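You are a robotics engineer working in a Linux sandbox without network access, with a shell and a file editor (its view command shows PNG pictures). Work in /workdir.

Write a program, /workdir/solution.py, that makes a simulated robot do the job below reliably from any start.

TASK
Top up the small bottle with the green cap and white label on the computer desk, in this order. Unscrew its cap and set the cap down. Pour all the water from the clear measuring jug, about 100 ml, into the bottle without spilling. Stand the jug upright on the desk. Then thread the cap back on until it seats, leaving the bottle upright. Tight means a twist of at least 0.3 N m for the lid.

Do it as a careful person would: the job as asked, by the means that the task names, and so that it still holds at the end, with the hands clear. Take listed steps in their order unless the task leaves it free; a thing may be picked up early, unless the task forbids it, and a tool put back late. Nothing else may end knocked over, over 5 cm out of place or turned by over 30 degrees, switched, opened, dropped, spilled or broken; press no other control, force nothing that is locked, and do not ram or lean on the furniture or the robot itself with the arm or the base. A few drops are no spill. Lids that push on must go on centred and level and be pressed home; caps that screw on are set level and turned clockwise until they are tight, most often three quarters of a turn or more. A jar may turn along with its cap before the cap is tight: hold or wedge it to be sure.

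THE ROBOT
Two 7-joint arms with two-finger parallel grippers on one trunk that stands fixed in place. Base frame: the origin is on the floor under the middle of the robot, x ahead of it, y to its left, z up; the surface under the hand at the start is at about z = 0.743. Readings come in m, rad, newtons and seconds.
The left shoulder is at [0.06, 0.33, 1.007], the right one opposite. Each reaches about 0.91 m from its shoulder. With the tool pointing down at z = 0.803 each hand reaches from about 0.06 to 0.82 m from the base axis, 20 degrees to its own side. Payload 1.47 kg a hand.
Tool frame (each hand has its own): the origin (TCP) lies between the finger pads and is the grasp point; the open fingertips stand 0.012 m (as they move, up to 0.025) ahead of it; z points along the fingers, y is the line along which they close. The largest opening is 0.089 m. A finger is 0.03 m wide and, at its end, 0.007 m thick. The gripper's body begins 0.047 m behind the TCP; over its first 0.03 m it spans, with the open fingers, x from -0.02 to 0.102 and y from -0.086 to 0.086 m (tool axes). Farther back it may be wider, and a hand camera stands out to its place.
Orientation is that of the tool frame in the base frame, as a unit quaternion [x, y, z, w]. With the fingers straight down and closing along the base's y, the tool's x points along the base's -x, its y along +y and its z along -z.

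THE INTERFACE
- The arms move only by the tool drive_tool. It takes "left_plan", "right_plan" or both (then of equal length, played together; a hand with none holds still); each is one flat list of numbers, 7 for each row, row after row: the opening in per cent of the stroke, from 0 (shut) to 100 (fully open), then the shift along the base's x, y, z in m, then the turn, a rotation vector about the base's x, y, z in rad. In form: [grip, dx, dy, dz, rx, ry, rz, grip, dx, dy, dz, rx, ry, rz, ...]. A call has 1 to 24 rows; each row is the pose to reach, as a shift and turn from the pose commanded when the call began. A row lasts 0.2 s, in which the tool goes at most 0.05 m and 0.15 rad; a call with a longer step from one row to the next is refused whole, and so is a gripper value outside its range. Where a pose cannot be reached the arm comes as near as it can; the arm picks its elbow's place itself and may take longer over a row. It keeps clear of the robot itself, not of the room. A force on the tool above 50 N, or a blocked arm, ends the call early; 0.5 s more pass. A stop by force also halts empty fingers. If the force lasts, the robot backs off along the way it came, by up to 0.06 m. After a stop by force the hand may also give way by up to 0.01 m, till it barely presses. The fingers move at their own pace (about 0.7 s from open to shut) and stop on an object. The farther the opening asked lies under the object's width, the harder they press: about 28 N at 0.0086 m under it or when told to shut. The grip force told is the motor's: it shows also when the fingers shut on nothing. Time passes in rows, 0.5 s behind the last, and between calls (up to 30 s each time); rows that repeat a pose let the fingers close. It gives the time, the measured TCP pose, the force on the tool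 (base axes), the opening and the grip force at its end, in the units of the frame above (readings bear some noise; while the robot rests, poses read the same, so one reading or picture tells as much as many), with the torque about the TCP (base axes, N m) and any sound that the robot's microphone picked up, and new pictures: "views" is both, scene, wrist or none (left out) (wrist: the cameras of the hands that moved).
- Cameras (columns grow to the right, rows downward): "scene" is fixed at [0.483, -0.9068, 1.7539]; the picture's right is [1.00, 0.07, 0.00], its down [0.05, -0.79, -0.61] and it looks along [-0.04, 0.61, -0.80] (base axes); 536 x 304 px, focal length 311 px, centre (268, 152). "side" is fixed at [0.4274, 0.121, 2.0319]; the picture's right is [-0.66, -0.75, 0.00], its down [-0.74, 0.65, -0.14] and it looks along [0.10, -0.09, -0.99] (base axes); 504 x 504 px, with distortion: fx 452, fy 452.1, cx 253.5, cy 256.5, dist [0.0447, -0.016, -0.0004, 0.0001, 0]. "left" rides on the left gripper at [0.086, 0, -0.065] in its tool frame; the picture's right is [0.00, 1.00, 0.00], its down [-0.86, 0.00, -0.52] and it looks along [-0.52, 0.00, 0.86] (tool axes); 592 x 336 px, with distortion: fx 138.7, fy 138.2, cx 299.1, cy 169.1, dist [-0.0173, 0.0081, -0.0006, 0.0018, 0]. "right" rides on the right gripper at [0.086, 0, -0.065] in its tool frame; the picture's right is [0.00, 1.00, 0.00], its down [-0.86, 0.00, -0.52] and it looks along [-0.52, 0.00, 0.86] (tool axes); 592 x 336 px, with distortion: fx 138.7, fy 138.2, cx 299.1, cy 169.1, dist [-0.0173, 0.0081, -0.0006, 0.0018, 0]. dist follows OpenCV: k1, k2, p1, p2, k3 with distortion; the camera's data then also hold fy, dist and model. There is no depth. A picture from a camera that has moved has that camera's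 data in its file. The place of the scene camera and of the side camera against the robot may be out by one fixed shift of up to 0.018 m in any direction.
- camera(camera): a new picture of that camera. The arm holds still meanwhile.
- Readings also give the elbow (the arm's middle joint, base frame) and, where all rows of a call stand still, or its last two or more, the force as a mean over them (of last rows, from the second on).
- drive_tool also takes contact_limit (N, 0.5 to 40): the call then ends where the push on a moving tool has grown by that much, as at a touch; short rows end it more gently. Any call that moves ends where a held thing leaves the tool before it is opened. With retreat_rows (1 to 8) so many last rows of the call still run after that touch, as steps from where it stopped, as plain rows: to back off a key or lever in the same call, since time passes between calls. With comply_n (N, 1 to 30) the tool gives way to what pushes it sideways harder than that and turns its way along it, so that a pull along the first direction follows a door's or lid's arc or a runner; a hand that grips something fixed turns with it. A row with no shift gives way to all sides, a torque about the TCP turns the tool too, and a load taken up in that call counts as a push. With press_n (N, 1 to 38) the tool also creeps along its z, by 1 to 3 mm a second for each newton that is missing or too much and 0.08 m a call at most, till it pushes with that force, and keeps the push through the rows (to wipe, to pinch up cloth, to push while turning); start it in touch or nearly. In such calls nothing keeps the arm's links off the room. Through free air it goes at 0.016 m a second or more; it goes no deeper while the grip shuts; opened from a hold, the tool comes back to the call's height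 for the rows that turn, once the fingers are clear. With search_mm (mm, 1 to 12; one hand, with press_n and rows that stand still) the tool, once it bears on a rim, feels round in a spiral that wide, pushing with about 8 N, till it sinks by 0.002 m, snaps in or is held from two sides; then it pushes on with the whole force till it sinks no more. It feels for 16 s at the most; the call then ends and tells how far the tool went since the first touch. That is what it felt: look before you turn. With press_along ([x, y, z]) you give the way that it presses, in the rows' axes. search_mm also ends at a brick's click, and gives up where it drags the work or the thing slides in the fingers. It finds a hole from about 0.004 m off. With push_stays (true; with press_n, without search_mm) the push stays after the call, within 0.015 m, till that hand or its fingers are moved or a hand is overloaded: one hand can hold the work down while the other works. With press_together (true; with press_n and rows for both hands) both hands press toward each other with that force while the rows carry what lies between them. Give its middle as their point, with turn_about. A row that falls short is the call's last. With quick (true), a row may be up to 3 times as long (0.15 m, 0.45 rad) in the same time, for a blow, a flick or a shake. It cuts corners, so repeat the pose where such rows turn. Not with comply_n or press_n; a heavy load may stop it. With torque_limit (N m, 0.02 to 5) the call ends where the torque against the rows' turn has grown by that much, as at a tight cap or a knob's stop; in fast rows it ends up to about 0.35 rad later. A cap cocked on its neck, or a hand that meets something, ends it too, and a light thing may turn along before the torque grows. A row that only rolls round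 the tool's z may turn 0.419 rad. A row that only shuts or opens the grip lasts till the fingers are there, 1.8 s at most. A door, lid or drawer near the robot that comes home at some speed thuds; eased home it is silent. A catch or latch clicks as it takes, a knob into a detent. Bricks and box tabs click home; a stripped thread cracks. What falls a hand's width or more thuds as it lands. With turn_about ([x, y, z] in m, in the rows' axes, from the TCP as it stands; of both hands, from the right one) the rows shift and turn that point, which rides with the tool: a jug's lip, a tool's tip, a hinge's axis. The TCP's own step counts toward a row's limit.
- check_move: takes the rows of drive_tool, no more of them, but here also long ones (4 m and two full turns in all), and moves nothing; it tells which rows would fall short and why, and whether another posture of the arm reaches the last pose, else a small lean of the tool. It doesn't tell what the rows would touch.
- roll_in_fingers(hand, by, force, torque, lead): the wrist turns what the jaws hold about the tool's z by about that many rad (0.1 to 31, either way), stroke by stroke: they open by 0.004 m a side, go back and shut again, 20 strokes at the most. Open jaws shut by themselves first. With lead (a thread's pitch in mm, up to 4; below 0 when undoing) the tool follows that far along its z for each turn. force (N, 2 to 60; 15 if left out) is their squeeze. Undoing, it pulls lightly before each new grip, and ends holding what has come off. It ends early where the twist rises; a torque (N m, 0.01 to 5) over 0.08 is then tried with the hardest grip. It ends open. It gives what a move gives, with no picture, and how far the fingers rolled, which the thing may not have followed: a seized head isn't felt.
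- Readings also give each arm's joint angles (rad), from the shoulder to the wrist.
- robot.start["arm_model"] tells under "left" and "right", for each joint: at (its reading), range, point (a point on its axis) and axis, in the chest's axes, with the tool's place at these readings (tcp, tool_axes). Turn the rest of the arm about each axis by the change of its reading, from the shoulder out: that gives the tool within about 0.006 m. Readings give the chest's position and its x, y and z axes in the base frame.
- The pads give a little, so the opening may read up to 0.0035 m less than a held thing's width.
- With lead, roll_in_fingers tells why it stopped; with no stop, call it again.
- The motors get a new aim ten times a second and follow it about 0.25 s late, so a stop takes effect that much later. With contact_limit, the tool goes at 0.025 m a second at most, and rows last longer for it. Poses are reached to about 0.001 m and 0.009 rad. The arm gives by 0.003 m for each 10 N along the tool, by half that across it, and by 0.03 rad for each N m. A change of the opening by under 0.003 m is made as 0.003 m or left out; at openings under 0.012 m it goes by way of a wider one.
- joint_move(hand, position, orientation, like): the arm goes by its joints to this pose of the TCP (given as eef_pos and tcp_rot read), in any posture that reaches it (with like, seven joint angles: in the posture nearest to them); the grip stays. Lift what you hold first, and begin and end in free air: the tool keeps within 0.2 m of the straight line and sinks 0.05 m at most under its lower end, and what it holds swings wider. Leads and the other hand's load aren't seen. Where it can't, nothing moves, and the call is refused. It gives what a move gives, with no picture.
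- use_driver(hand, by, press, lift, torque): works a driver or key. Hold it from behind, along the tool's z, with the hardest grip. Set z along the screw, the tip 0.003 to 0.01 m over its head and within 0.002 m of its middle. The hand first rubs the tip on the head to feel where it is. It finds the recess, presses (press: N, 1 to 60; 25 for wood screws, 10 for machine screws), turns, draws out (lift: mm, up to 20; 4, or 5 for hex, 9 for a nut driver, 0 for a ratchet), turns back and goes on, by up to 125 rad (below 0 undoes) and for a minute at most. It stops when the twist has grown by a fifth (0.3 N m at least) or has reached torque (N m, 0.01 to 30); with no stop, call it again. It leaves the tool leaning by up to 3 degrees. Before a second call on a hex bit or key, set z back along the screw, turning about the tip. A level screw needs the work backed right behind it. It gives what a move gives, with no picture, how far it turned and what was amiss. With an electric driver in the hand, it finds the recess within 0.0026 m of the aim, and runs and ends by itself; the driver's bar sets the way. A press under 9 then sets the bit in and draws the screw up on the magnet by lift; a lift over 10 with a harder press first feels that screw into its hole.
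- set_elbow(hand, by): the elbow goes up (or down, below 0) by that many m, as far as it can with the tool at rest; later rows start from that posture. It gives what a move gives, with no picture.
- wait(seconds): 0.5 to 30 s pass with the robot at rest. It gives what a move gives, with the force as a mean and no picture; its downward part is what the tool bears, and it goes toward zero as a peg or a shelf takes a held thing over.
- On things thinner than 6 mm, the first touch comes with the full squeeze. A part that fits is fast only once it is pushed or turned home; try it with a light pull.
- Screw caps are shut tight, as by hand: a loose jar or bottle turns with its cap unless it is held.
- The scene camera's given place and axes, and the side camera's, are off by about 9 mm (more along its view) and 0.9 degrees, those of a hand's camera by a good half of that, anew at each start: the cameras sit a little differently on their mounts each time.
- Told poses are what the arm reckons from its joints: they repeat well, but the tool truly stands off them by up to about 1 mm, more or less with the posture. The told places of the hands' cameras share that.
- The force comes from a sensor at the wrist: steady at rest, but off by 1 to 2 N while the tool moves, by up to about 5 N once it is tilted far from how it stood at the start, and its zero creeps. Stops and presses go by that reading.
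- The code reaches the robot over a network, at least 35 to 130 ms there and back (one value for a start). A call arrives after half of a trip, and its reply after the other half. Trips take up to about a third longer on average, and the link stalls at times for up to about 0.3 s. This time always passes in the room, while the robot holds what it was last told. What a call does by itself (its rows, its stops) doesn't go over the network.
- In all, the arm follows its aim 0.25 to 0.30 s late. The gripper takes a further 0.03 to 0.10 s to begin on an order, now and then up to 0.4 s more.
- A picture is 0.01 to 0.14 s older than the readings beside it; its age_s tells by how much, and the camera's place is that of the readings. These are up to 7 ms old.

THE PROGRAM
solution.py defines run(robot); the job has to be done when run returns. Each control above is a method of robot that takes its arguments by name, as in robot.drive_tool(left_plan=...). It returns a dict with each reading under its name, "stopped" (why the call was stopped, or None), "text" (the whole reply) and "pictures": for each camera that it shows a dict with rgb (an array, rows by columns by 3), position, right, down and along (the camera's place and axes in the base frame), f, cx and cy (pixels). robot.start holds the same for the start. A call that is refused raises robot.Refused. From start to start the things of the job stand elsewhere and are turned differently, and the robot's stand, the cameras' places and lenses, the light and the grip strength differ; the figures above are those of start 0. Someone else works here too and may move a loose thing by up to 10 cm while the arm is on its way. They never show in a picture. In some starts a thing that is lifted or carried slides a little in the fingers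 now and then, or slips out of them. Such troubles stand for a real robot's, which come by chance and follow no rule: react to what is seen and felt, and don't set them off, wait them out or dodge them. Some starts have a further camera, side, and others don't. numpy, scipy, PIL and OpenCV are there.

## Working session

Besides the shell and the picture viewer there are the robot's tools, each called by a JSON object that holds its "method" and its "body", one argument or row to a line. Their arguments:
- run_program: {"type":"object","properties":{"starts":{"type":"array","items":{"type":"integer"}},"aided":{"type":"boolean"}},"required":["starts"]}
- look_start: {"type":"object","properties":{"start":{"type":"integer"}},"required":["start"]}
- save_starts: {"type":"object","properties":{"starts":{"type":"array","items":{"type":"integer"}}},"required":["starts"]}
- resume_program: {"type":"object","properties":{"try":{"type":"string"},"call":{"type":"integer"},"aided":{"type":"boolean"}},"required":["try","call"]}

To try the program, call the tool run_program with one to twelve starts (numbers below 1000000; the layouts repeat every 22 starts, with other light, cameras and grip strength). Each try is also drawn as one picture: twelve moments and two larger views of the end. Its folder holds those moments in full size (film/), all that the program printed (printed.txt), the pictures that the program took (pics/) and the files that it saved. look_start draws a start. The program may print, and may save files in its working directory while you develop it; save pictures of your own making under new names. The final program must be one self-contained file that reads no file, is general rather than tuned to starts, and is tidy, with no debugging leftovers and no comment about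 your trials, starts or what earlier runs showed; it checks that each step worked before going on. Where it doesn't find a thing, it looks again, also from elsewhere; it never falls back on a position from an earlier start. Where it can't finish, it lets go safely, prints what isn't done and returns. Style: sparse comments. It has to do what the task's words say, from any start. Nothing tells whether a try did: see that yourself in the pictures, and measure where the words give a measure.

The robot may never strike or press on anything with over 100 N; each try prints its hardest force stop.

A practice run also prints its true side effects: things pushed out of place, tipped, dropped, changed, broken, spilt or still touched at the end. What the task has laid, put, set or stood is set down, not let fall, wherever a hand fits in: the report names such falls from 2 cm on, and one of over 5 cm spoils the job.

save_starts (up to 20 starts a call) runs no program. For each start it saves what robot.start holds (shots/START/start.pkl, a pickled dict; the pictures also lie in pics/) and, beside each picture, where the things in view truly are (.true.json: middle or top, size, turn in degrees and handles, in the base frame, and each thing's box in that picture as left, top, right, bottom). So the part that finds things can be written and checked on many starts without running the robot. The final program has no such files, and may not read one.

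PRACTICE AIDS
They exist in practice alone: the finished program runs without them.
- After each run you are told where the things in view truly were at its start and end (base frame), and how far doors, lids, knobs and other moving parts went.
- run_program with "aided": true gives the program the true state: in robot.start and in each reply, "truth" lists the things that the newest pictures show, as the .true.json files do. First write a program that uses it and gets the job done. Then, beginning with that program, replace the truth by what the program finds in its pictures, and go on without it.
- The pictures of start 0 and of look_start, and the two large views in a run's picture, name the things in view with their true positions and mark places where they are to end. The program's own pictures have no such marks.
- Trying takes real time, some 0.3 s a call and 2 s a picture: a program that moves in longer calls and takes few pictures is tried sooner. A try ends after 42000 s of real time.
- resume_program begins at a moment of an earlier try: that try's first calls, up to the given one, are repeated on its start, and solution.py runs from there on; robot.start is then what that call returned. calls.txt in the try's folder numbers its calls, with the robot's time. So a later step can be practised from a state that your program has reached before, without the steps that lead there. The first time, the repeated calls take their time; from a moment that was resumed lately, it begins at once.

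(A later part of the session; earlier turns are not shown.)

```bash
cd /workdir && cat final.sh && sh final.sh && wc -l solution.py && sed -n 1,420p solution.py
```

```text
cd /workdir; cat src/p*.py | grep -v '^ *note(' > solution.py; python3 -m pyflakes solution.py 2>/dev/null; python3 -c "import ast;ast.parse(open('solution.py').read())"; awk 'length>120{print FILENAME": "FNR" long "length}' solution.py; grep -n 'note' solution.py; wc -l solution.py
solution.py: 219 long 121
solution.py: 399 long 125
solution.py: 482 long 122
solution.py: 961 long 122
1093 solution.py
1093 solution.py
"""Top up the green-capped bottle from the measuring jug.

The right hand holds the bottle from the side; the left hand works the cap and the jug.
"""
import itertools
import time

import cv2
import numpy as np
from scipy import ndimage
from scipy.optimize import least_squares
from scipy.spatial.transform import Rotation

DEG = np.pi / 180
X, Y, UP = np.eye(3)

DESK = 0.743
BOTTLE_R, NECK_R, NECK_TOP = 0.031, 0.0195, DESK + 0.123
CAP_R, CAP_H, CAP_TOP = 0.023, 0.020, DESK + 0.126


class GiveUp(Exception):
    pass


class Slipped(GiveUp):
    pass


def unit(vector):
    return vector / max(np.linalg.norm(vector), 1e-9)


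def wrap(angle, lowest=-np.pi):
    return (angle - lowest) % (2 * np.pi) + lowest


def heading(angle):
    return np.array([np.cos(angle), np.sin(angle), 0.0])


def rot(vector):
    return Rotation.from_rotvec(vector).as_matrix()


def rotvec(matrix):
    return Rotation.from_matrix(matrix).as_rotvec()


def down(angle):
    """Tool pointing down, its camera on the side of that heading."""
    return np.column_stack([heading(angle), np.cross(-UP, heading(angle)), -UP])


def at_height(point, z):
    return np.array([point[0], point[1], z])


def apart(a, b):
    return float(np.hypot(a[0] - b[0], a[1] - b[1]))


def circle(count):
    return np.array([heading(a) for a in np.arange(count) * 2 * np.pi / count])


# ---------------------------------------------------------------- motion

SHOULDER, WRIST_BACK, WRIST_ASIDE, REACH = np.array([0.06, 0.33, 1.007]), 0.247, 0.076, 0.625
STROKE, LOWEST_YAW = 0.089, 165 * DEG

# With its elbow swung inward this far, the left arm is clear of both the wall and the right arm.
SWINGS = 24 * DEG, 64 * DEG
ELBOW_IN = [1.9, 0.8, -1.5, 1.9, 0.8, 1.3, -2.5]


def to_wrist(place, pointing=-UP):
    """From the left shoulder to its wrist, for this place and direction of the tool."""
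    arm = place - WRIST_BACK * pointing - SHOULDER
    return arm - WRIST_ASIDE * unit(arm - (arm @ pointing) * pointing)


def leaning(place, yaw):
    """Tool pointing down, leaning toward the left shoulder as far as the reach asks."""
    hinge = unit(np.cross(place - SHOULDER, UP))
    for lean in np.arange(0, 40, 2) * DEG:
        axes = rot(lean * hinge) @ down(yaw)
        if np.linalg.norm(to_wrist(place, axes[:, 2])) < REACH:
            break
    return axes


def paced(path, step, turn, start=0.0, end=1.0):
    """Poses along a path, at most this far apart, starting and ending gently."""
    times = np.linspace(start, end, 101)
    poses = [path(t) for t in times]
    efforts = [max(np.linalg.norm(b[0] - a[0]) / step, np.linalg.norm(rotvec(b[1] @ a[1].T)) / turn, 1e-6)
               for a, b in zip(poses, poses[1:])]
    effort = np.cumsum([0] + efforts)
    shares = np.cumsum([0.3, 0.7] + [1] * int(max(effort[-1] - 1, 0)) + [0.7, 0.3])
    return [path(t) for t in np.interp(shares / shares[-1] * effort[-1], effort, times)]


class Linkage:
    """A model of an arm; its swing is the elbow's angle to the right from its highest place."""

    def __init__(self, model, chest, angles):
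        self.model, self.chest = {key: np.array(value) for key, value in model.items()}, np.array(chest)
        self.set(angles)

    def set(self, angles):
        turn, shift, points, hinges = np.eye(3), self.chest, [], []
        for point, axis, change in zip(self.model["point"], self.model["axis"], angles - self.model["at"]):
            points.append(turn @ point + shift)
            hinges.append(turn @ axis)
            turn = turn @ rot(unit(axis) * change)
            shift = points[-1] - turn @ point
        self.angles, self.elbow = angles, points[3]
        self.place, self.axes = turn @ self.model["tcp"] + shift, turn @ self.model["tool_axes"].T
        self.rates = np.hstack([np.cross(hinges, self.place - points), hinges]).T
        line = unit(points[5] - points[1])
        aside = unit(np.cross(line, UP))
        self.swing = np.arctan2(*np.array([aside, np.cross(aside, line)]) @ (self.elbow - points[1]))

    def reach(self, place, axes):
        for _ in range(2):
            miss = np.r_[place - self.place, rotvec(axes @ self.axes.T)]
            self.set(self.angles + np.linalg.lstsq(self.rates, miss, rcond=0.01)[0])
        return self.swing

    def swing_to(self, goal, steps=16):
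        place, axes = self.place, self.axes
        for _ in range(steps):
            angles, swing, idle = self.angles, self.swing, np.linalg.svd(self.rates)[2][-1]
            self.set(angles + 0.001 * idle)
            self.set(angles + idle * np.clip((goal - swing) * 0.001 / (self.swing - swing), -0.2, 0.2))
            self.reach(place, axes)


class Hand:
    """One arm, driven by absolute poses. Its yaw counts full turns, as the wrist has to."""

    def __init__(self, robot, name):
        self.robot, self.name, self.reply = robot, name, robot.start
        self.grip, self.span, self.yaw, self.mount = 100.0, 0.0, np.pi, np.zeros(6)
        self.set_aim(*self.pose())

    def read(self, what):
        return np.array(self.reply[f"{self.name}_{what}"])

    def pose(self):
        return self.read("eef_pos"), Rotation.from_quat(self.read("tcp_rot")).as_matrix()

    def set_aim(self, place, axes):
        self.place, self.axes = place, axes
        self.yaw += wrap(np.arctan2(axes[1, 0], axes[0, 0]) - self.yaw)

    def follow(self, poses, unbroken=False, **options):
        """Drive through the poses; False if the arm was stopped or fell short."""
        while poses:
            count = 1
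            while count < min(24, len(poses)) and np.linalg.norm(rotvec(poses[count][1] @ self.axes.T)) < 2.7:
                count += 1
            if self.name == "left" and not unbroken:
                count = self.ready_elbow(poses[:count])
            part, poses = poses[:count], poses[count:]
            plan = [float(v) for place, axes in part
                    for v in (self.grip, *(place - self.place), *rotvec(axes @ self.axes.T))]
            self.reply = self.robot.drive_tool(**{f"{self.name}_plan": plan}, **options)
            stopped, reached = self.reply["stopped"] or "", self.pose()
            if "left the tool" in stopped or self.read("width") < self.span - 0.005:
                self.set_aim(*reached)
                raise Slipped(f"something slipped out of the {self.name} hand")
            if "row's line" in stopped:
                way = unit(part[-1][0] - self.place)
                self.set_aim(self.place + way * (way @ (reached[0] - self.place)), self.axes)
                return False
            if stopped or "out of reach" in self.reply["text"]:
                self.set_aim(*reached)
                return False
            place, axes = part[-1]
            self.set_aim(at_height(place, reached[0][2] - 0.0015) if "press_n" in options else place, axes)
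        return True

    def move(self, place=None, yaw=None, axes=None, step=0.04, turn=0.14, **options):
        shift = np.zeros(3) if place is None else place - self.place
        spin = 0.0 if yaw is None else yaw - self.yaw
        if axes is None:
            axes = self.axes if yaw is None else down(yaw)
        lean = rotvec(rot(-spin * UP) @ axes @ self.axes.T)
        count = int(max(np.linalg.norm(shift) / step, (abs(spin) + np.linalg.norm(lean)) / turn)) + 1
        return self.follow([(self.place + shift * t, rot(spin * t * UP) @ rot(lean * t) @ self.axes)
                            for t in np.arange(1, count + 1) / count], **options)

    def go(self, *args, **options):
        """A move through free air, which has to arrive."""
        if not self.move(*args, **options):
            raise GiveUp(f"the {self.name} hand did not get where it was sent")
        place, axes = self.place, self.axes
        if np.linalg.norm(self.pose()[0] - place) > 0.002:
            self.set_aim(self.pose()[0], axes)
            self.move(place)

    def return_to_aim(self, reply):
        """A stop of the other hand leaves this one where it was pulled to."""
        place, axes, self.reply = self.place, self.axes, reply
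        self.set_aim(*self.pose())
        self.move(place, axes=axes)

    def reposture(self, place, axes, like):
        self.reply = self.robot.joint_move(hand=self.name, position=place.tolist(), like=[float(v) for v in like],
                                           orientation=Rotation.from_matrix(axes).as_quat().tolist())
        self.set_aim(*self.pose())
        if self.reply["stopped"]:
            raise GiveUp(f"the {self.name} arm was stopped on its way")
        self.set_aim(place, axes)

    def linkage(self):
        return Linkage(self.robot.start["arm_model"][self.name], self.reply["chest position"], self.read("joint angles"))

    def ready_elbow(self, poses):
        """Set the elbow so that it stays within its swings on the way; for how many of the poses it will."""
        arm = self.linkage()
        swings = [arm.swing]
        for pose in poses:
            if np.ptp(swings + [arm.reach(*pose)]) > np.ptp(SWINGS) and len(swings) > 1:
                break
            swings.append(arm.swing)
        if min(swings) < SWINGS[0] - 3 * DEG or max(swings) > SWINGS[1] + 3 * DEG:
            self.swing_elbow(np.mean(SWINGS) + swings[0] - (min(swings) + max(swings)) / 2)
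        return len(swings) - 1

    def swing_elbow(self, goal):
        for _ in range(8):
            arm = self.linkage()
            swing, height = arm.swing, arm.elbow[2]
            # Only a move by the joints takes the elbow over its highest place to a chosen side.
            if -16 * DEG < swing < 6 * DEG:
                arm.swing_to(12 * DEG, steps=1)
                self.reposture(self.place, self.axes, arm.angles)
                continue
            arm.swing_to(goal if swing > 0 else 0)
            self.reply = self.robot.set_elbow(hand=self.name, by=float(arm.elbow[2] - height + 0.01 * (swing < 0)))
            if swing > 0:
                return

    def rest(self, rows=2, **options):
        return self.follow([(self.place, self.axes)] * rows, unbroken=True, **options)

    def jaws(self, percent):
        self.grip, self.span = percent, 0.0
        self.rest()

    def shut(self):
        self.jaws(0)
        self.span = float(self.read("width"))
        return self.span

    def loosen(self):
        self.jaws(max(self.grip, min(100 * (self.read("width") + 0.012) / STROKE, 100)))

    def load(self):
        self.rest()
        self.reply = self.robot.wait(seconds=1.0)
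        return -float(self.read("mean force")[2])

    def picture(self):
        time.sleep(0.25)
        return self.robot.camera(camera=self.name)["pictures"][self.name]

    def look(self):
        return View(self.picture(), self.mount)


# ---------------------------------------------------------------- seeing the cap

class View:
    """A picture with its camera; mount is the shift and turn by which the camera sits off."""

    def __init__(self, picture, mount=np.zeros(6)):
        told = np.column_stack([picture["right"], picture["down"], picture["along"]])
        self.rgb = picture["rgb"]
        self.origin = picture["position"] + told @ mount[:3]
        self.axes = told @ rot(mount[3:])
        self.focal = np.array([picture["f"], picture.get("fy", picture["f"])])
        self.centre = np.array([picture["cx"], picture["cy"]]) - 0.5
        self.dist = np.array(picture.get("dist", np.zeros(5)), float)

    def project(self, points):
        q = (points - self.origin) @ self.axes
        depth = np.maximum(q[..., 2], 0.3 * np.hypot(q[..., 0], q[..., 1]) + 1e-6)
        x, y = q[..., 0] / depth, q[..., 1] / depth
        k1, k2, p1, p2, k3 = self.dist
        r = x * x + y * y
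        gain = 1 + r * (k1 + r * (k2 + r * k3))
        bent = [x * gain + 2 * p1 * x * y + p2 * (r + 2 * x * x), y * gain + p1 * (r + 2 * y * y) + 2 * p2 * x * y]
        return np.stack(bent, -1) * self.focal + self.centre

    def on_plane(self, pixel, z):
        flat = cv2.undistortPoints(((pixel - self.centre) / self.focal).reshape(1, 1, 2), np.eye(3), self.dist)
        ray = self.axes @ np.append(flat, 1)
        return self.origin + ray * (z - self.origin[2]) / min(ray[2], -1e-3)


RING, WAYS = circle(96), circle(32)[:, :2]


def blur(image, sigma):
    return cv2.GaussianBlur(image.astype(np.float32), (0, 0), sigma)


def extent(pixels):
    """How far an outline reaches in each direction."""
    return (pixels @ WAYS.T).max(0)


def green_outlines(rgb):
    red, green, blue = blur(rgb, 0.7).transpose(2, 0, 1)
    excess = green - red
    labels, _ = ndimage.label((excess > 0.35 * green) & (excess > 14) & (blue < 0.9 * green) & (blue > 0.8 * red))
    outlines = []
    for number, box in enumerate(ndimage.find_objects(labels), 1):
        box = tuple(slice(max(s.start - 4, 0), s.stop + 4) for s in box)
        mask, local = labels[box] == number, excess[box]
        if mask.sum() < 12:
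            continue
        inner = ndimage.binary_erosion(mask, iterations=2)
        inner = inner if inner.any() else mask
        outer = ~ndimage.binary_dilation(mask, iterations=2)
        full = blur(local * inner, 2.5) / np.maximum(blur(inner, 2.5), 1e-6)
        none = blur(local * outer, 2.0) / np.maximum(blur(outer, 2.0), 1e-6)
        share = np.where(inner, 1, np.where(outer, 0, (local - none) / np.maximum(full - none, 10)))
        fine = cv2.resize(share.astype(np.float32), None, fx=6, fy=6) > 0.5
        contours = cv2.findContours(fine.astype(np.uint8), cv2.RETR_EXTERNAL, cv2.CHAIN_APPROX_NONE)[0]
        contour = max(contours, key=len)
        if fine.sum() > 0.7 * cv2.contourArea(cv2.convexHull(contour)):
            outlines.append((contour[:, 0] + 0.5) / 6 - 0.5 + [box[1].start, box[0].start])
    return outlines


# Off the bottle, the cap's lower edge lies in its own shade.
SEALED_CAP = np.vstack([RING * (CAP_R - 0.001), RING * CAP_R - 0.001 * UP, RING * CAP_R - CAP_H * UP,
                        RING * 0.0215 - 0.025 * UP])
LOOSE_CAP = np.vstack([RING * (CAP_R + 0.0003), RING * CAP_R - 0.0165 * UP])


def caps_in(view, z, shape):
    """Green things shaped like the cap with its top at height z, as (top, extent), best first."""
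    found = []
    for outline in green_outlines(view.rgb):
        seen = extent(outline)
        guess = view.on_plane((outline.min(0) + outline.max(0)) / 2, z - CAP_H / 2)
        if not (0.2 < guess[0] < 0.9 and abs(guess[1]) < 0.6):
            continue
        fit = least_squares(lambda xy: extent(view.project(at_height(xy, z) + shape)) - seen, guess[:2],
                            x_scale=0.001, loss="soft_l1", f_scale=0.5)
        misfit = np.abs(fit.fun).mean() / (0.8 + 0.03 * np.ptp(outline, axis=0).mean())
        if misfit < 1:
            found.append((misfit, at_height(fit.x, z), seen))
    return [item[1:] for item in sorted(found, key=lambda item: item[0])]


def fit_held_cap(view, top, toward):
    """How far the cap between the fingers is off its expected top, and the misfit in pixels."""
    def outline(x):
        return extent(view.project(top + x[0] * toward + x[1] * UP + LOOSE_CAP))

    seen = min((extent(pixels) for pixels in green_outlines(view.rgb)), default=np.zeros(len(WAYS)),
               key=lambda reaches: np.abs(reaches - outline([0, 0])).mean())
    fit = least_squares(lambda x: np.r_[outline(x) - seen, x / [0.006, 0.003]], np.zeros(2),
                        x_scale=0.001, loss="soft_l1", f_scale=0.5)
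    return fit.x[0] * toward + fit.x[1] * UP, np.abs(fit.fun[:-2]).mean()


def fit_mount(pictures, extents, top):
    """Mount of a hand camera and place of the cap from several pictures, with the misfit in pixels."""
    def errors(x):
        shape = at_height(x[6:8], CAP_TOP) + SEALED_CAP
        misses = [(extent(View(p, x[:6]).project(shape)) + x[8] - e) / 0.5 for p, e in zip(pictures, extents)]
        return np.concatenate(misses + [x[:3] / 0.006, x[3:6] / 0.008, x[8:] / 0.3])

    fit = least_squares(errors, np.r_[np.zeros(6), top[:2], 0], x_scale=[0.001] * 8 + [0.1], loss="soft_l1")
    worst = np.abs(fit.fun[:-7]).reshape(len(pictures), -1).mean(1).max() * 0.5
    return fit.x[:6], at_height(fit.x[6:8], CAP_TOP), worst


# ---------------------------------------------------------------- seeing the desk and the jug

def sample(image, pixels):
    flat = pixels.reshape(-1, pixels.shape[-2], 2).astype(np.float32)
    parts = [cv2.remap(image, flat[k:k + 30000], None, cv2.INTER_LINEAR) for k in range(0, len(flat), 30000)]
    return np.concatenate(parts).reshape(pixels.shape[:-1] + image.shape[2:])


class Plan:
    """The desk from above: where it shows bare wood, and where the grey of the jug's water."""

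    CELL = 0.004
    POINTS = np.stack(np.meshgrid(np.arange(0.2, 0.95, CELL), np.arange(-0.4, 0.55, CELL), DESK, indexing="ij"), -1)[:, :, 0]

    def __init__(self, views):
        wood, grey, weights = [], [], []
        for view in views:
            red, green, blue = sample(blur(view.rgb, 0.7), view.project(self.POINTS + 0.005 * UP)).transpose(2, 0, 1)
            light = red + green + blue
            warmth = (red - blue) / (light + 20)
            offset = self.POINTS - view.origin
            weight = (light > 0) * (offset[..., 2] / np.linalg.norm(offset, axis=-1)) ** 4
            brown = (weight > 0.25) & (warmth > 0.6 * np.percentile(warmth[weight > 0.25], 90))
            warmth, light = warmth / np.median(warmth[brown]), light / np.median(light[brown])
            wood.append(weight * (warmth > 0.62) * (light > 0.35) * (light < 1.6))
            grey.append(weight * np.clip((0.85 - warmth) / 0.4, 0, 1) * (light > 0.7) * (light < 1.45))
            weights.append(weight)
        total = np.sum(weights, 0) + 0.02
        self.wood, self.grey = np.sum(wood, 0) / total, np.sum(grey, 0) / total

    def wood_at(self, points):
        return sample(self.wood, (points - self.POINTS[0, 0])[..., 1::-1] / self.CELL)

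    def around(self, values, inner, outer):
```

```bash
cd /workdir && sed -n 420,780p solution.py
```

```text
    def around(self, values, inner, outer):
        steps = np.arange(-int(outer / self.CELL), int(outer / self.CELL) + 1) * self.CELL
        radius = np.hypot(*np.meshgrid(steps, steps))
        kernel = ((radius >= inner) & (radius <= outer)).astype(float)
        return cv2.filter2D(values.astype(float), -1, kernel / kernel.sum(), borderType=cv2.BORDER_CONSTANT)

    def jug_guesses(self):
        score = self.around(self.grey, 0, 0.046) - self.around(self.grey, 0.056, 0.075)
        score *= np.minimum(self.around(self.wood, 0.056, 0.075), 0.5)
        for _ in range(3):
            best = self.POINTS[np.unravel_index(score.argmax(), score.shape)]
            yield best
            score[np.linalg.norm(self.POINTS - best, axis=-1) < 0.07] = 0


# The jug's frame: origin under its axis, x toward the handle.
JUG_R, JUG_FOOT_R, JUG_H = 0.060, 0.049, 0.145
JUG_HOLD, LIP = np.array([0.0767, 0, 0.125]), np.array([-0.0713, 0, 0.143])


def rim(first, last, count, radius=JUG_R - 0.0013):
    return np.array([JUG_H * UP + (radius + 0.0116 * np.exp(-((abs(a) - 180) / 17) ** 2)) * heading(a * DEG)
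                     for a in np.linspace(first, last, count)])


def wall(first, last, count):
    return np.array([z * UP + np.interp(z, [0, JUG_H], [JUG_FOOT_R, JUG_R]) * heading(a * DEG)
                     for a, z in np.linspace(first, last, count)])


def strokes_along(*curves):
    return np.vstack([np.stack([curve[:-1], curve[1:]], 1) for curve in curves])


# Seen from above, the rim and the handle's edges catch the light.
JUG_LINES = strokes_along(rim(0, 360, 121),
                          *(np.linspace([0.061, y, 0.1335], [0.086, y, 0.1335], 18) for y in (-0.0085, 0.0085)),
                          *(np.linspace([0.0945, y, 0.12], [0.0912, y, 0.042], 8) for y in (-0.0095, 0.0095)))

# Seen from the hand that holds it: the near rim, the body's outline, the red scale and the blanks beside that.
GLINT = np.array([0, -0.001, 0.0015])
HELD_RIM = GLINT + strokes_along(rim(-35, -165, 41))
HELD_BODY = GLINT + strokes_along(wall((8, 0.125), (8, 0), 13), wall((8, 0), (-105, 0), 9),
                                  wall((-105, 0), (-105, 0.14), 19), rim(-115, -255, 29, JUG_R))
SCALE = (-70.5, 0.121), (-79.5, 0.0935), (-79.5, 0.064), (-79.5, 0.033)
MARKS = np.vstack([wall((a, z), (-91, z), int(a + 93) // 2) for a, z in SCALE])
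BLANKS = np.vstack([wall((a + 2, z), (a + 12, z), 6) for a, z in SCALE]
                   + [wall((-70, z), (-84, z), 6) for z in (0.114, 0.127)])


def redness(rgb):
    """Small red marks, whatever lies behind them."""
    red = np.log(blur(rgb, 0.7) + 12) @ [1, -2, 1]
    return np.tanh(5 * cv2.morphologyEx(red, cv2.MORPH_TOPHAT, np.ones((11, 5), np.uint8)))


class Edges:
    """Tells how well strokes in space lie on a picture's thin light lines, or on its steps in brightness."""

    def __init__(self, view, sigma):
        self.view = view
        image = blur(np.sqrt(view.rgb @ [0.1, 0.3, 0.6]), sigma)
        slopes, bends = (np.stack([cv2.Sobel(image, -1, order - k, k) for k in range(order + 1)], -1) for order in (1, 2))
        self.slopes = slopes / (np.linalg.norm(slopes, axis=-1, keepdims=True) + 1 / sigma)
        self.bends = bends / max(3 * np.median(np.abs(bends[..., ::2])), 0.1 / sigma ** 2)

    def under(self, image, strokes):
        a, b = self.view.project(strokes[..., 0, :]), self.view.project(strokes[..., 1, :])
        way = (b - a) / np.sqrt(((b - a) ** 2).sum(-1, keepdims=True) + 0.05)
        return *np.moveaxis(sample(image, (a + b) / 2), -1, 0), *np.moveaxis(way, -1, 0)

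    def lines(self, strokes):
        xx, xy, yy, dx, dy = self.under(self.bends, strokes)
        return np.tanh(2 * xy * dx * dy - xx * dy * dy - yy * dx * dx).mean(-1)

    def steps(self, strokes):
        x, y, dx, dy = self.under(self.slopes, strokes)
        across = y * dx - x * dy
        return np.maximum(np.maximum(across, -0.5 * across) - np.abs(x * dx + y * dy), 0).mean(-1)


def grid(*ranges):
    return np.stack(np.meshgrid(*ranges, indexing="ij"), -1).reshape(-1, len(ranges))


def fit_jug(views, base, yaw=None, within=0.02):
    """Place and handle heading of the standing jug near a guess, and a score from 0 to 1."""
    def best(edges, poses, lines):
        turns = Rotation.from_rotvec(poses[:, 2:] * UP).as_matrix()
        strokes = lines @ turns.transpose(0, 2, 1)[:, None] + (poses * [1, 1, 0] + DESK * UP)[:, None, None]
        scores = np.mean([e.lines(strokes) for e in edges], 0)
        return poses[scores.argmax()], scores.max()

    coarse, fine = ([Edges(view, sigma) for view in views] for sigma in (1.5, 1.0))
    wide, near = np.arange(-within, within + 1e-6, 0.0015), np.arange(-3, 4)
    pose, _ = best(coarse, grid(wide + base[0], wide + base[1], [0]), JUG_LINES[:120:2])
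    yaws = np.arange(0, 360, 2) * DEG if yaw is None else [yaw - 2 * DEG, yaw, yaw + 2 * DEG]
    pose, _ = best(coarse, pose + grid(near[2:5] * 0.001, near[2:5] * 0.001, yaws), JUG_LINES)
    for step in (0.0005, 0.00015):
        pose, score = best(fine, pose + grid(near * step, near * step, near * step * 25), JUG_LINES)
    return at_height(pose, DESK), pose[2], score


def fit_held_jug(view, base, axes):
    """Base and axes of the jug between the fingers, near these, and whether its scale was seen there."""
    def placed(slides, points):
        turns = Rotation.from_rotvec(slides[:, 3:]).as_matrix().transpose(0, 2, 1)
        slid = (points.reshape(-1, 3) - JUG_HOLD) @ turns + JUG_HOLD + slides[:, None, :3]
        return (slid @ axes.T + base).reshape(-1, *points.shape)

    spread, draw = np.array([0.0007, 0.0025, 0.005, 0.015, 0.06, 0.02]), np.random.default_rng(0).standard_normal
    slides, red = draw((3000, 6)) * spread, redness(view.rgb)
    for sigma, scatter in ((3, 0.35), (2.5, 0.25), (2, 0.17), (1.7, 0.11), (1.5, 0.07), (1.4, 0.04), (1.4, 0)):
        edges, soft = Edges(view, sigma), blur(red, sigma - 0.9)
        on, off = (sample(soft, view.project(placed(slides, part))).mean(1) for part in (MARKS, BLANKS))
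        scores = (on - off + 0.4 * edges.lines(placed(slides, HELD_RIM)) + 0.8 * edges.steps(placed(slides, HELD_BODY))
                  - 0.003 * ((slides / spread) ** 2).sum(1))
        best = slides[np.argsort(-scores)[:30]]
        slides = np.vstack([best, np.repeat(best, 40, 0) + draw((1200, 6)) * spread * scatter])
    return placed(best, np.zeros(3))[0], axes @ rot(best[0, 3:]), (on - off)[scores.argmax()] > 0.18

# ---------------------------------------------------------------- the job

HOLD = np.array([0, -0.008, -0.053])
HOLD_AXES = rot(-0.1 * X) @ np.column_stack([UP, X, Y])
HOLD_POSTURE = [0.3, 0.3, -0.2, 2.3, 1.6, 1.7, -2.6]

# Between these yaws the left fingers stay clear of the right hand's camera.
CAP_YAWS = 405 * DEG, 495 * DEG
CAP_GRIP, CAP_OPEN, THREAD, STROKES = 0.005, 64, 0.004, 4
SNUG, TIGHT = 0.45, 0.7
TRAVEL_Z = DESK + 0.19
GRIPPER_OUTLINE = np.vstack([grid([-0.02, 0.02], [-0.08, -0.04, 0.04, 0.08], [0]),
                             grid([-0.055, 0.06, 0.105], [-0.022, 0.022], [0])])
FINGERTIPS = grid([-0.018, 0, 0.018], [-0.045, -0.035, 0.035, 0.045], [0])

# One finger goes inside the jug's back wall, the other outside its handle.
JUG_GRASP = JUG_HOLD, down(-90 * DEG)
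JUG_OPEN, JUG_SPAN = 75, 0.0498
OVER_JUG, CARRY = np.array([0.04, 0.04, 0.215]), 0.035
POUR_YAW, POUR_BEARING = 385 * DEG, 70 * DEG
ABOVE_MOUTH, AT_MOUTH = 0.014 * heading(POUR_YAW) + 0.024 * UP, 0.012 * heading(POUR_YAW) + 0.0035 * UP
LIFTED, BESIDE, ABOVE, READY, POURING, EMPTIED = range(6)
TILTS = np.array([0, 15, 50, 57, 91, 112]) * DEG
# Tilting the jug swings the elbow back toward the robot's mast, so it starts high.
POUR_SWING = 11 * DEG


class Job:
    def __init__(self, robot):
        self.robot = robot
        self.left, self.right = Hand(robot, "left"), Hand(robot, "right")
        self.bottle = self.cap = self.spot = self.jug = self.jug_yaw = self.held = None
        self.sealed, self.full_weight = True, 0.0
        self.grasp = JUG_GRASP
        self.survey = []

    # The bottle; self.bottle is the top of its cap when that is on.

    def spot_bottle(self, pictures):
        for name in ("left", "right", "side", "scene"):
            if name in pictures:
                for top, _ in caps_in(View(pictures[name]), CAP_TOP, SEALED_CAP):
                    return top
        for view in self.look_around():
            for top, _ in caps_in(view, CAP_TOP, SEALED_CAP):
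                return top
        raise GiveUp("the bottle was not found")

    def look_around(self):
        self.rise()
        self.hover(at_height(self.left.place, max(self.left.place[2], DESK + 0.25)), self.left.yaw)
        for x, y in ((0.45, 0.0), (0.5, -0.08), (0.48, 0.08)):
            self.hover(np.array([x, y, DESK + 0.3]), self.left.yaw)
            yield self.left.look()

    def hover(self, place, yaw):
        self.left.go(place, yaw, leaning(place, yaw))

    def find_bottle(self):
        """Circle the cap, which also tells how the left camera sits on its mount."""
        left = self.left
        top = self.spot_bottle(self.robot.start["pictures"])
        self.right.reposture(top + HOLD + [0, -0.17, 0.15], HOLD_AXES, HOLD_POSTURE)
        self.right.go(top + HOLD + [0, -0.15, 0.03])
        over = top + [0.02, 0.03, 0.16]
        left.reposture(over, leaning(over, 200 * DEG), ELBOW_IN)
        for _ in range(4):
            pictures, extents = [], []
            for yaw, offset in ((200, [0.03, -0.02, 0.16]), (280, [0.01, 0.04, 0.075]),
                                (365, [0.06, -0.04, 0.09]), (450, [0.02, 0, 0.07])):
                self.hover(top - down(yaw * DEG) @ offset, yaw * DEG)
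                picture = left.picture()
                for top, seen in caps_in(View(picture), CAP_TOP, SEALED_CAP)[:1]:
                    pictures.append(picture)
                    extents.append(seen)
            if len(pictures) < 3:
                top = self.spot_bottle({})
                continue
            mount, fitted, misfit = fit_mount(pictures, extents, top)
            if misfit < 0.9:
                left.mount, self.bottle = mount, fitted
                self.survey = [View(picture, mount) for picture in pictures]
                return
        raise GiveUp("the bottle's place could not be measured")

    def recheck_bottle(self):
        """Look at the closed bottle again; how far it is from where it was."""
        before = self.bottle
        found = caps_in(self.left.look(), CAP_TOP, SEALED_CAP)
        self.bottle = found[0][0] if found else self.spot_bottle({})
        return apart(before, self.bottle)

    def watch_bottle(self):
        self.hover(self.bottle + [0, -0.02, 0.07], 450 * DEG)

    def close_in_on_bottle(self):
        """Bring the open right hand round the bottle by short steps; False if that has moved."""
        for gap in np.linspace(0.15, 0, 6):
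            place = self.bottle + HOLD + [0, -gap, 1.33 * gap ** 2]
            if not self.right.move(place, contact_limit=5) or self.recheck_bottle() > 0.004:
                return False
        return True

    def hold_bottle(self):
        right = self.right
        for _ in range(5):
            if self.close_in_on_bottle():
                right.jaws(74)
                if abs(right.shut() - 2 * BOTTLE_R) < 0.005:
                    self.draw_bottle_near()
                    if self.recheck_bottle() < 0.006:
                        self.cap = self.bottle
                        return
                right.jaws(100)
            _, y, z = self.bottle + HOLD + [0, -0.15, 0.03]
            right.go(np.array([right.place[0], min(right.place[1], y), z]), step=0.02)
            self.watch_bottle()
            self.recheck_bottle()
        raise GiveUp("the bottle could not be held")

    def draw_bottle_near(self):
        """Slide the held bottle toward the left arm if that can barely reach it."""
        lack = np.linalg.norm(to_wrist(self.bottle + 0.07 * UP)) - REACH
        if lack > 0.008:
            shift = lack * unit(at_height(SHOULDER - self.bottle, 0))
            self.right.go(self.right.place + shift, contact_limit=8)
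            self.bottle = self.bottle + shift
            self.watch_bottle()

    # The cap; self.cap is the middle of its top where it was last seen or put.

    def shut_on_cap(self):
        return abs(self.left.shut() - 2 * CAP_R) < 0.003

    def unscrew_cap(self):
        left = self.left
        place = self.bottle + (CAP_GRIP + (0 if self.sealed else THREAD)) * UP
        left.grip = CAP_OPEN
        left.go(at_height(place, TRAVEL_Z), CAP_YAWS[0])
        left.go(place + 0.028 * UP)
        left.go(place, contact_limit=4)
        for stroke in range(1, 11):
            if not self.shut_on_cap():
                raise Slipped("the cap is not between the fingers")
            if self.sealed:
                place = place + THREAD / STROKES * UP
                left.move(place, CAP_YAWS[1])
                self.sealed = stroke < STROKES
            else:
                # A cap caught in the start of the thread comes free only if it is pulled as it turns.
                left.move(place + 0.002 * UP)
                left.move(yaw=CAP_YAWS[1], turn=0.05, torque_limit=SNUG)
            if not self.sealed and left.move(left.place + 0.012 * UP, step=0.0012, contact_limit=3):
                self.held = "cap"
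                self.rise()
                return
            left.jaws(CAP_OPEN)
            if not self.sealed:
                self.right.return_to_aim(left.reply)
            left.go(place, CAP_YAWS[0])
        raise GiveUp("the cap did not come off")

    def room_for_hand(self, places, plan, jug):
        """For each place on the desk, the best yaw for the left hand there and the gap around it."""
        handle = heading(self.jug_yaw)
        things = [(self.bottle, 0.045), (jug, JUG_R), (jug - 0.05 * handle, 0.022), (jug + 0.08 * handle, 0.022)]
        things += [(self.bottle + [x, y, 0], 0.05) for x in (-0.04, 0.04) for y in (-0.07, -0.14, -0.21, -0.28)]
        yaws = np.arange(200, 500, 15) * DEG
        body, tips = (places[:, None, None] + np.array([part @ down(yaw).T for yaw in yaws])
                      for part in (GRIPPER_OUTLINE, FINGERTIPS))
        gaps = np.min([np.linalg.norm((body - middle)[..., :2], axis=-1).min(-1) - r for middle, r in things], 0)
        choice = (np.minimum(gaps, 0.035) + 0.06 * (plan.wood_at(tips) > 0.5).mean(-1)
                  - 0.003 * np.abs(yaws - 400 * DEG)).argmax(1)
        return yaws[choice], gaps[np.arange(len(places)), choice]

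    def free_spot(self):
        """Bare desk, away from the wall and the monitor, to which the cap need not pass over the jug."""
        plan = Plan(self.survey)
        bare = plan.wood > 0.5
        usable = plan.around(bare, 0, 0.042) > 0.985
        usable &= plan.POINTS[..., 0] < np.percentile(plan.POINTS[bare][:, 0], 2) + 0.32
        usable &= plan.POINTS[..., 1] < np.percentile(plan.POINTS[bare][:, 1], 98) - 0.14
        usable &= np.linalg.norm((plan.POINTS - SHOULDER)[..., :2], axis=-1) < 0.67
        places = plan.POINTS[usable]
        yaws, gaps = self.room_for_hand(places, plan, self.jug)
        if not (gaps > 0.008).any():
            raise GiveUp("there is no free place for the cap")
        passing = np.linalg.norm((np.linspace(self.bottle, places, 12) - self.jug)[..., :2], axis=-1).min(0)
        worth = (3 * np.minimum(gaps, 0.025) + 0.04 * plan.around(bare, 0, 0.07)[usable] + np.minimum(passing, 0.085)
                 - 0.15 * np.linalg.norm((places - self.bottle)[:, :2], axis=1) + (gaps > 0.008))
        return places[worth.argmax()], yaws[worth.argmax()]

    def rise(self):
        self.left.go(at_height(self.left.place, max(self.left.place[2], TRAVEL_Z)), step=0.02)

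    def touch_down(self, place, slack):
        """Lower the load; whether something bears it with the tool at most slack above place."""
        left = self.left
        for limit in (2.5, 4):
            if (left.move(place + 0.005 * UP, step=0.005, contact_limit=limit)
                    and left.move(place - 0.01 * UP, step=0.001, contact_limit=limit)):
                return False
            if left.place[2] < place[2] + slack:
                return True
            left.move(left.place + 0.006 * UP)
        return False

    def close_in_on_cap(self, yaw):
        """Bring the open fingers down round the cap on the desk; False if it has moved or something is in the way."""
        for height, tolerance in ((0.04, 0.01), (CAP_GRIP, 0.004)):
            if self.find_cap() > tolerance:
                return False
            if not self.left.move(self.cap + height * UP, yaw, contact_limit=4):
                self.find_jug(afresh=True)
                return False
        return True

    def yaw_for_cap(self):
        """The left hand's yaw for the cap on the desk; the jug is stood aside if it leaves no room."""
        plan = Plan(self.survey)
        shifts = np.vstack([np.zeros(3)] + [length * circle(16) for length in (0.04, 0.06, 0.08)])
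        yaws, gaps = np.hstack([self.room_for_hand(self.cap[None], plan, self.jug + shift) for shift in shifts])
        feet = shifts[:, None] + JUG_R * circle(24)
        free = ((plan.wood_at(self.jug + feet) > 0.5) | (np.linalg.norm(feet, axis=-1) < 0.065)).mean(1)
        off_bottle = np.array([apart(self.jug + shift, self.bottle) for shift in shifts])
        worth = (np.minimum(gaps, 0.012) + 0.2 * free + 0.5 * np.minimum(off_bottle, min(off_bottle[0], 0.15))
                 - 0.05 * np.linalg.norm(shifts, axis=1))
        best = worth.argmax() if gaps[0] < 0 else 0
        if best:
            self.take_jug()
            self.jug = self.jug + shifts[best]
            self.left.go(self.jug_way(LIFTED)[0], step=0.02)
            self.stand_jug()
        return yaws[best]

    def take_cap(self):
        """Get the cap into the hand, from the desk or from the bottle."""
        left = self.left
        for attempt in range(7):
            if self.held == "cap":
```

```bash
cd /workdir && sed -n 780,1100p solution.py
```

```text
            if self.held == "cap":
                return
            if apart(self.cap, self.bottle) < BOTTLE_R:
                self.unscrew_cap()
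                continue
            yaw = self.yaw_for_cap()
            left.grip = CAP_OPEN + 6
            self.rise()
            self.hover(at_height(self.cap, TRAVEL_Z), yaw)
            if attempt == 0 and fit_jug([left.look()], self.jug, self.jug_yaw, 0.003)[2] < 0.35:
                self.check_jug_stands()
            elif self.close_in_on_cap(yaw):
                if self.shut_on_cap():
                    self.held = "cap"
                    self.rise()
                else:
                    left.jaws(CAP_OPEN + 6)
        if self.held != "cap":
            raise GiveUp("the cap could not be picked up")

    def find_cap(self):
        """Look for the cap on the desk and on the bottle; how far it is from where it was."""
        for view in itertools.chain([self.left.look()], self.look_around()):
            tops = [top for top, _ in caps_in(view, CAP_TOP + THREAD, LOOSE_CAP) if apart(top, self.bottle) < 0.015]
            tops += [top for top, _ in caps_in(view, DESK + CAP_H, LOOSE_CAP)]
            if tops:
                moved, self.cap = apart(tops[0], self.cap), tops[0]
                return moved
        raise GiveUp("the cap was not found")

    def set_cap_down(self):
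        left = self.left
        self.take_cap()
        for _ in range(3):
            spot, yaw = self.spot
            left.go(at_height(spot, TRAVEL_Z), yaw)
            if self.touch_down(spot + (CAP_H + CAP_GRIP) * UP, 0.009):
                left.jaws(CAP_OPEN)
                self.cap, self.held = spot + CAP_H * UP, None
                self.rise()
                return
            self.survey = list(self.look_around())
            self.survey_desk()
        raise GiveUp("the desk was not felt under the cap")

    def seat_cap(self):
        """Set the held cap on the neck; whether it sank as far as the thread."""
        left = self.left
        seat = self.bottle + (CAP_GRIP + 0.003) * UP
        left.go(at_height(seat, TRAVEL_Z), CAP_YAWS[1])
        offset, misfit = fit_held_cap(left.look(), left.pose()[0] - CAP_GRIP * UP, heading(left.yaw))
        if misfit < 1.5:
            seat = seat - offset
        left.go(seat + 0.028 * UP)
        left.move(seat - 0.008 * UP, step=0.0016, contact_limit=2.5)
        if left.place[2] > seat[2] + 0.006:
            left.rest(3, press_n=5, search_mm=5)
            left.set_aim(left.pose()[0] - 0.0015 * UP, left.axes)
        return left.place[2] < seat[2] + 0.006

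    def turn_cap_home(self):
        """Turn the cap clockwise until it resists; how far it went."""
        left = self.left
        for stroke in range(10):
            free = left.move(yaw=CAP_YAWS[0], turn=0.1, press_n=4, torque_limit=SNUG)
            if not free:
                return stroke * np.ptp(CAP_YAWS) + CAP_YAWS[1] - left.yaw
            left.jaws(CAP_OPEN)
            left.go(self.bottle + (CAP_GRIP + 0.002) * UP, CAP_YAWS[1])
            if not self.shut_on_cap():
                raise Slipped("the cap is not on the neck")
        return 0.0

    def tighten_cap(self):
        """Twist on by small steps and let go; the twist that the cap bore."""
        left = self.left
        for _ in range(12):
            left.follow([(left.place, down(left.yaw - 1.5 * DEG))] * 3)
            twist = left.read("moment")[2]
            if twist > TIGHT:
                break
        left.jaws(CAP_OPEN)
        return twist - left.read("moment")[2]

    def screw_cap_on(self):
        for _ in range(4):
            self.take_cap()
            if self.seat_cap():
                self.cap, self.held = self.bottle, None
                if self.turn_cap_home() > 150 * DEG and self.tighten_cap() > SNUG:
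                    self.rise()
                    return
                self.left.jaws(CAP_OPEN)
            self.rise()
        raise GiveUp("the cap did not get tight")

    # The jug; self.jug is the middle of its base where it stands on the desk.

    def find_jug(self, afresh=False):
        for look_again in (afresh, True, True):
            if look_again:
                self.survey = list(self.look_around())
            for guess in Plan(self.survey).jug_guesses():
                if apart(guess, self.bottle) < 0.07 or apart(guess, SHOULDER) > 0.75:
                    continue
                views = []
                for yaw in (450 * DEG, 360 * DEG):
                    self.hover(guess - 0.035 * heading(yaw) + 0.23 * UP, yaw)
                    views.append(self.left.look())
                base, yaw, score = fit_jug(views, guess)
                if score > 0.5:
                    self.jug, self.jug_yaw = base, wrap(yaw, LOWEST_YAW + 90 * DEG)
                    self.survey += views
                    return
        raise GiveUp("the jug was not found")

    def survey_desk(self):
        self.find_jug()
        self.spot = self.free_spot()

    def grasp_pose(self):
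        turn = rot(self.jug_yaw * UP)
        return self.jug + turn @ self.grasp[0], turn @ self.grasp[1]

    def close_in_on_jug(self, wary):
        """Bring the open fingers down over the handle, looking on the way; False if the jug is not there."""
        left, views = self.left, []
        for offset in (OVER_JUG, JUG_HOLD + 0.06 * UP):
            self.hover(self.jug + rot(self.jug_yaw * UP) @ offset, self.jug_yaw - 90 * DEG)
            views.append(left.look())
            base, yaw, score = fit_jug(views, self.jug, self.jug_yaw, 0.003)
            latest = Edges(views[-1], 1.5).lines(base + JUG_LINES @ rot(yaw * UP).T)
            if score < 0.38 or latest < 0.25:
                return False
            self.jug, self.jug_yaw = base, yaw
        place, axes = self.grasp_pose()
        left.go(place + 0.048 * UP, axes=axes)
        if not left.move(place, contact_limit=3):
            return False
        miss, _ = self.see_grasp()
        return miss < 0.008 or not wary

    def take_jug(self):
        left = self.left
        self.grasp = JUG_GRASP
        for attempt in range(5):
            left.grip = JUG_OPEN
            if self.close_in_on_jug(wary=attempt < 3):
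                tare = left.load()
                left.jaws(58)
                if abs(left.shut() - JUG_SPAN) < 0.003:
                    self.held = "jug"
                    left.go(self.jug_way(LIFTED)[0], step=0.01)
                    self.full_weight = max(left.load() - tare, self.full_weight)
                    return
                left.jaws(JUG_OPEN)
            self.find_jug(afresh=True)
        raise GiveUp("the jug could not be picked up")

    def jug_way(self, stage):
        """The tool's pose at or between the stages from LIFTED, round the bottle, to EMPTIED."""
        t, mouth = min(stage, BESIDE), at_height(self.bottle, NECK_TOP)
        bearing = wrap(np.arctan2(*(self.jug - self.bottle)[1::-1]), -90 * DEG)
        far = apart(self.jug, self.bottle)
        radius = np.interp(t, [0, 0.15, 1], [far, max(far, 0.16), 0.15])
        base = at_height(self.bottle, DESK + CARRY) + radius * heading(bearing + (POUR_BEARING - bearing) * t)
        upright = rot(np.interp(t, [0.1, 1], [self.jug_yaw, POUR_YAW]) * UP)
        lip = base + upright @ LIP
        nearer, lower = np.clip([stage - BESIDE, stage - ABOVE], 0, 1)
        lip += (mouth + ABOVE_MOUTH - lip) * [nearer, nearer, nearer ** 2] + (AT_MOUTH - ABOVE_MOUTH) * lower
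        jug = upright @ rot(-t * np.interp(stage, range(len(TILTS)), TILTS) * Y)
        return lip + jug @ (self.grasp[0] - LIP), jug @ self.grasp[1]

    def see_grasp(self):
        """How far the lip of the jug between the fingers is from where it should be, and the grasp as it is."""
        place, axes = self.left.pose()
        jug = axes @ self.grasp[1].T
        base = place - jug @ self.grasp[0]
        new_base, new_jug, seen = fit_held_jug(self.left.look(), base, jug)
        if not seen:
            return np.inf, self.grasp
        return np.linalg.norm(new_base - base + (new_jug - jug) @ LIP), (new_jug.T @ (place - new_base), new_jug.T @ axes)

    def make_up_for_slides(self, stage):
        for _ in range(3):
            miss, grasp = self.see_grasp()
            if miss < 0.005:
                return
            self.grasp = grasp
            place, axes = self.jug_way(stage)
            self.left.go(place, axes=axes, step=0.005, turn=0.025)

    def carry(self, poses, **options):
        if not self.left.follow(poses, **options):
            raise GiveUp("the jug could not be moved as planned")

    def stage_now(self):
        stages = np.linspace(LIFTED, EMPTIED, 201)
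        return stages[np.argmin([np.linalg.norm(place - self.left.place) + 0.1 * np.linalg.norm(axes - self.left.axes)
                                 for place, axes in map(self.jug_way, stages)])]

    def pour(self):
        left = self.left
        self.take_jug()
        for stage, step, turn in ((BESIDE, 0.025, 0.12), (ABOVE, 0.02, 0.07), (READY, 0.006, 0.03)):
            self.carry(paced(self.jug_way, step, turn, stage - 1, stage), unbroken=stage == READY)
            if stage == ABOVE:
                left.swing_elbow(POUR_SWING)
            self.make_up_for_slides(stage)
        # A brisk, unbroken tilt keeps the stream together.
        stages = np.r_[np.linspace(READY, POURING, 25)[1:], np.linspace(POURING, EMPTIED, 11)[1:], [EMPTIED] * 12]
        if not left.follow([self.jug_way(stage) for stage in stages], unbroken=True):
            left.swing_elbow(POUR_SWING)
            self.carry(paced(self.jug_way, 0.01, 0.04, self.stage_now(), EMPTIED), unbroken=True)
            left.rest(12)

    def carry_jug_back(self):
        left, stage = self.left, self.stage_now()
        for goal in (POURING, (POURING + READY) / 2, ABOVE, BESIDE, LIFTED):
            if goal < stage:
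                self.carry(paced(self.jug_way, 0.025, 0.12, stage, goal), unbroken=goal > READY)
                if goal == POURING and left.linkage().swing < SWINGS[0] - 4 * DEG:
                    left.swing_elbow(SWINGS[0])
                stage = goal

    def stand_jug(self):
        """Set the jug down where it was taken; whether it had got lighter."""
        left = self.left
        if self.held != "jug":
            self.take_jug()
        self.carry_jug_back()
        for slack in (0.006, 0.012, CARRY):
            self.make_up_for_slides(LIFTED)
            borne = left.load()
            if self.touch_down(self.grasp_pose()[0], slack):
                left.jaws(62)
                left.jaws(JUG_OPEN)
                self.held = None
                weight = borne - left.load()
                self.check_jug_stands()
                return weight < self.full_weight - 0.3
            left.go(self.jug_way(LIFTED)[0], step=0.01)
        raise GiveUp("the desk was not felt under the jug")

    def check_jug_stands(self):
        self.rise()
        self.hover(self.jug + rot(self.jug_yaw * UP) @ OVER_JUG, self.jug_yaw - 90 * DEG)
        base, yaw, score = fit_jug([self.left.look()], self.jug, self.jug_yaw, 0.012)
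        self.jug, self.jug_yaw = base, yaw
        if score < 0.38:
            self.find_jug(afresh=True)

    def put_jug_back(self):
        if not self.stand_jug():
            self.pour()
            if not self.stand_jug():
                raise GiveUp("the jug is no lighter than before")

    # Mishaps and the end.

    def after_slip(self):
        lost, self.held = self.held, None
        self.left.loosen()
        self.rise()
        if lost == "jug":
            self.find_jug(afresh=True)
        else:
            self.find_cap()

    def attempt(self, step):
        for _ in range(3):
            try:
                return step()
            except Slipped:
                self.after_slip()
        raise GiveUp("things keep slipping out of the hand")

    def free_left_hand(self):
        if self.held == "jug":
            self.stand_jug()
        if self.held == "cap":
            self.rise()
            self.set_cap_down()
        self.left.loosen()
        self.rise()
        self.hover(at_height(self.left.place, max(self.left.place[2], TRAVEL_Z + 0.05)), self.left.yaw)

    def free_right_hand(self):
        right = self.right
        if right.grip < 100:
            right.jaws(74)
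            right.jaws(100)
            right.go(right.place + [0, -0.08, 0.005], step=0.015)
            right.go(right.place + [0, -0.06, 0.03])


def run(robot):
    job = Job(robot)
    steps = [(job.find_bottle, "find the bottle"), (job.hold_bottle, "hold the bottle"),
             (job.survey_desk, "find the jug"), (job.take_cap, "unscrew the cap"),
             (job.set_cap_down, "set the cap down"), (job.pour, "pour the water"),
             (job.put_jug_back, "stand the emptied jug on the desk"), (job.screw_cap_on, "screw the cap on")]
    for done, (step, _) in enumerate(steps):
        try:
            job.attempt(step)
        except (GiveUp, robot.Refused) as trouble:
            print(f"Stopped: {trouble}. Not done: {', '.join(name for _, name in steps[done:])}.")
            break
    for step in (job.free_left_hand, job.free_right_hand):
        try:
            step()
        except (GiveUp, robot.Refused) as trouble:
            print(f"A hand is not clear: {trouble}.")
```

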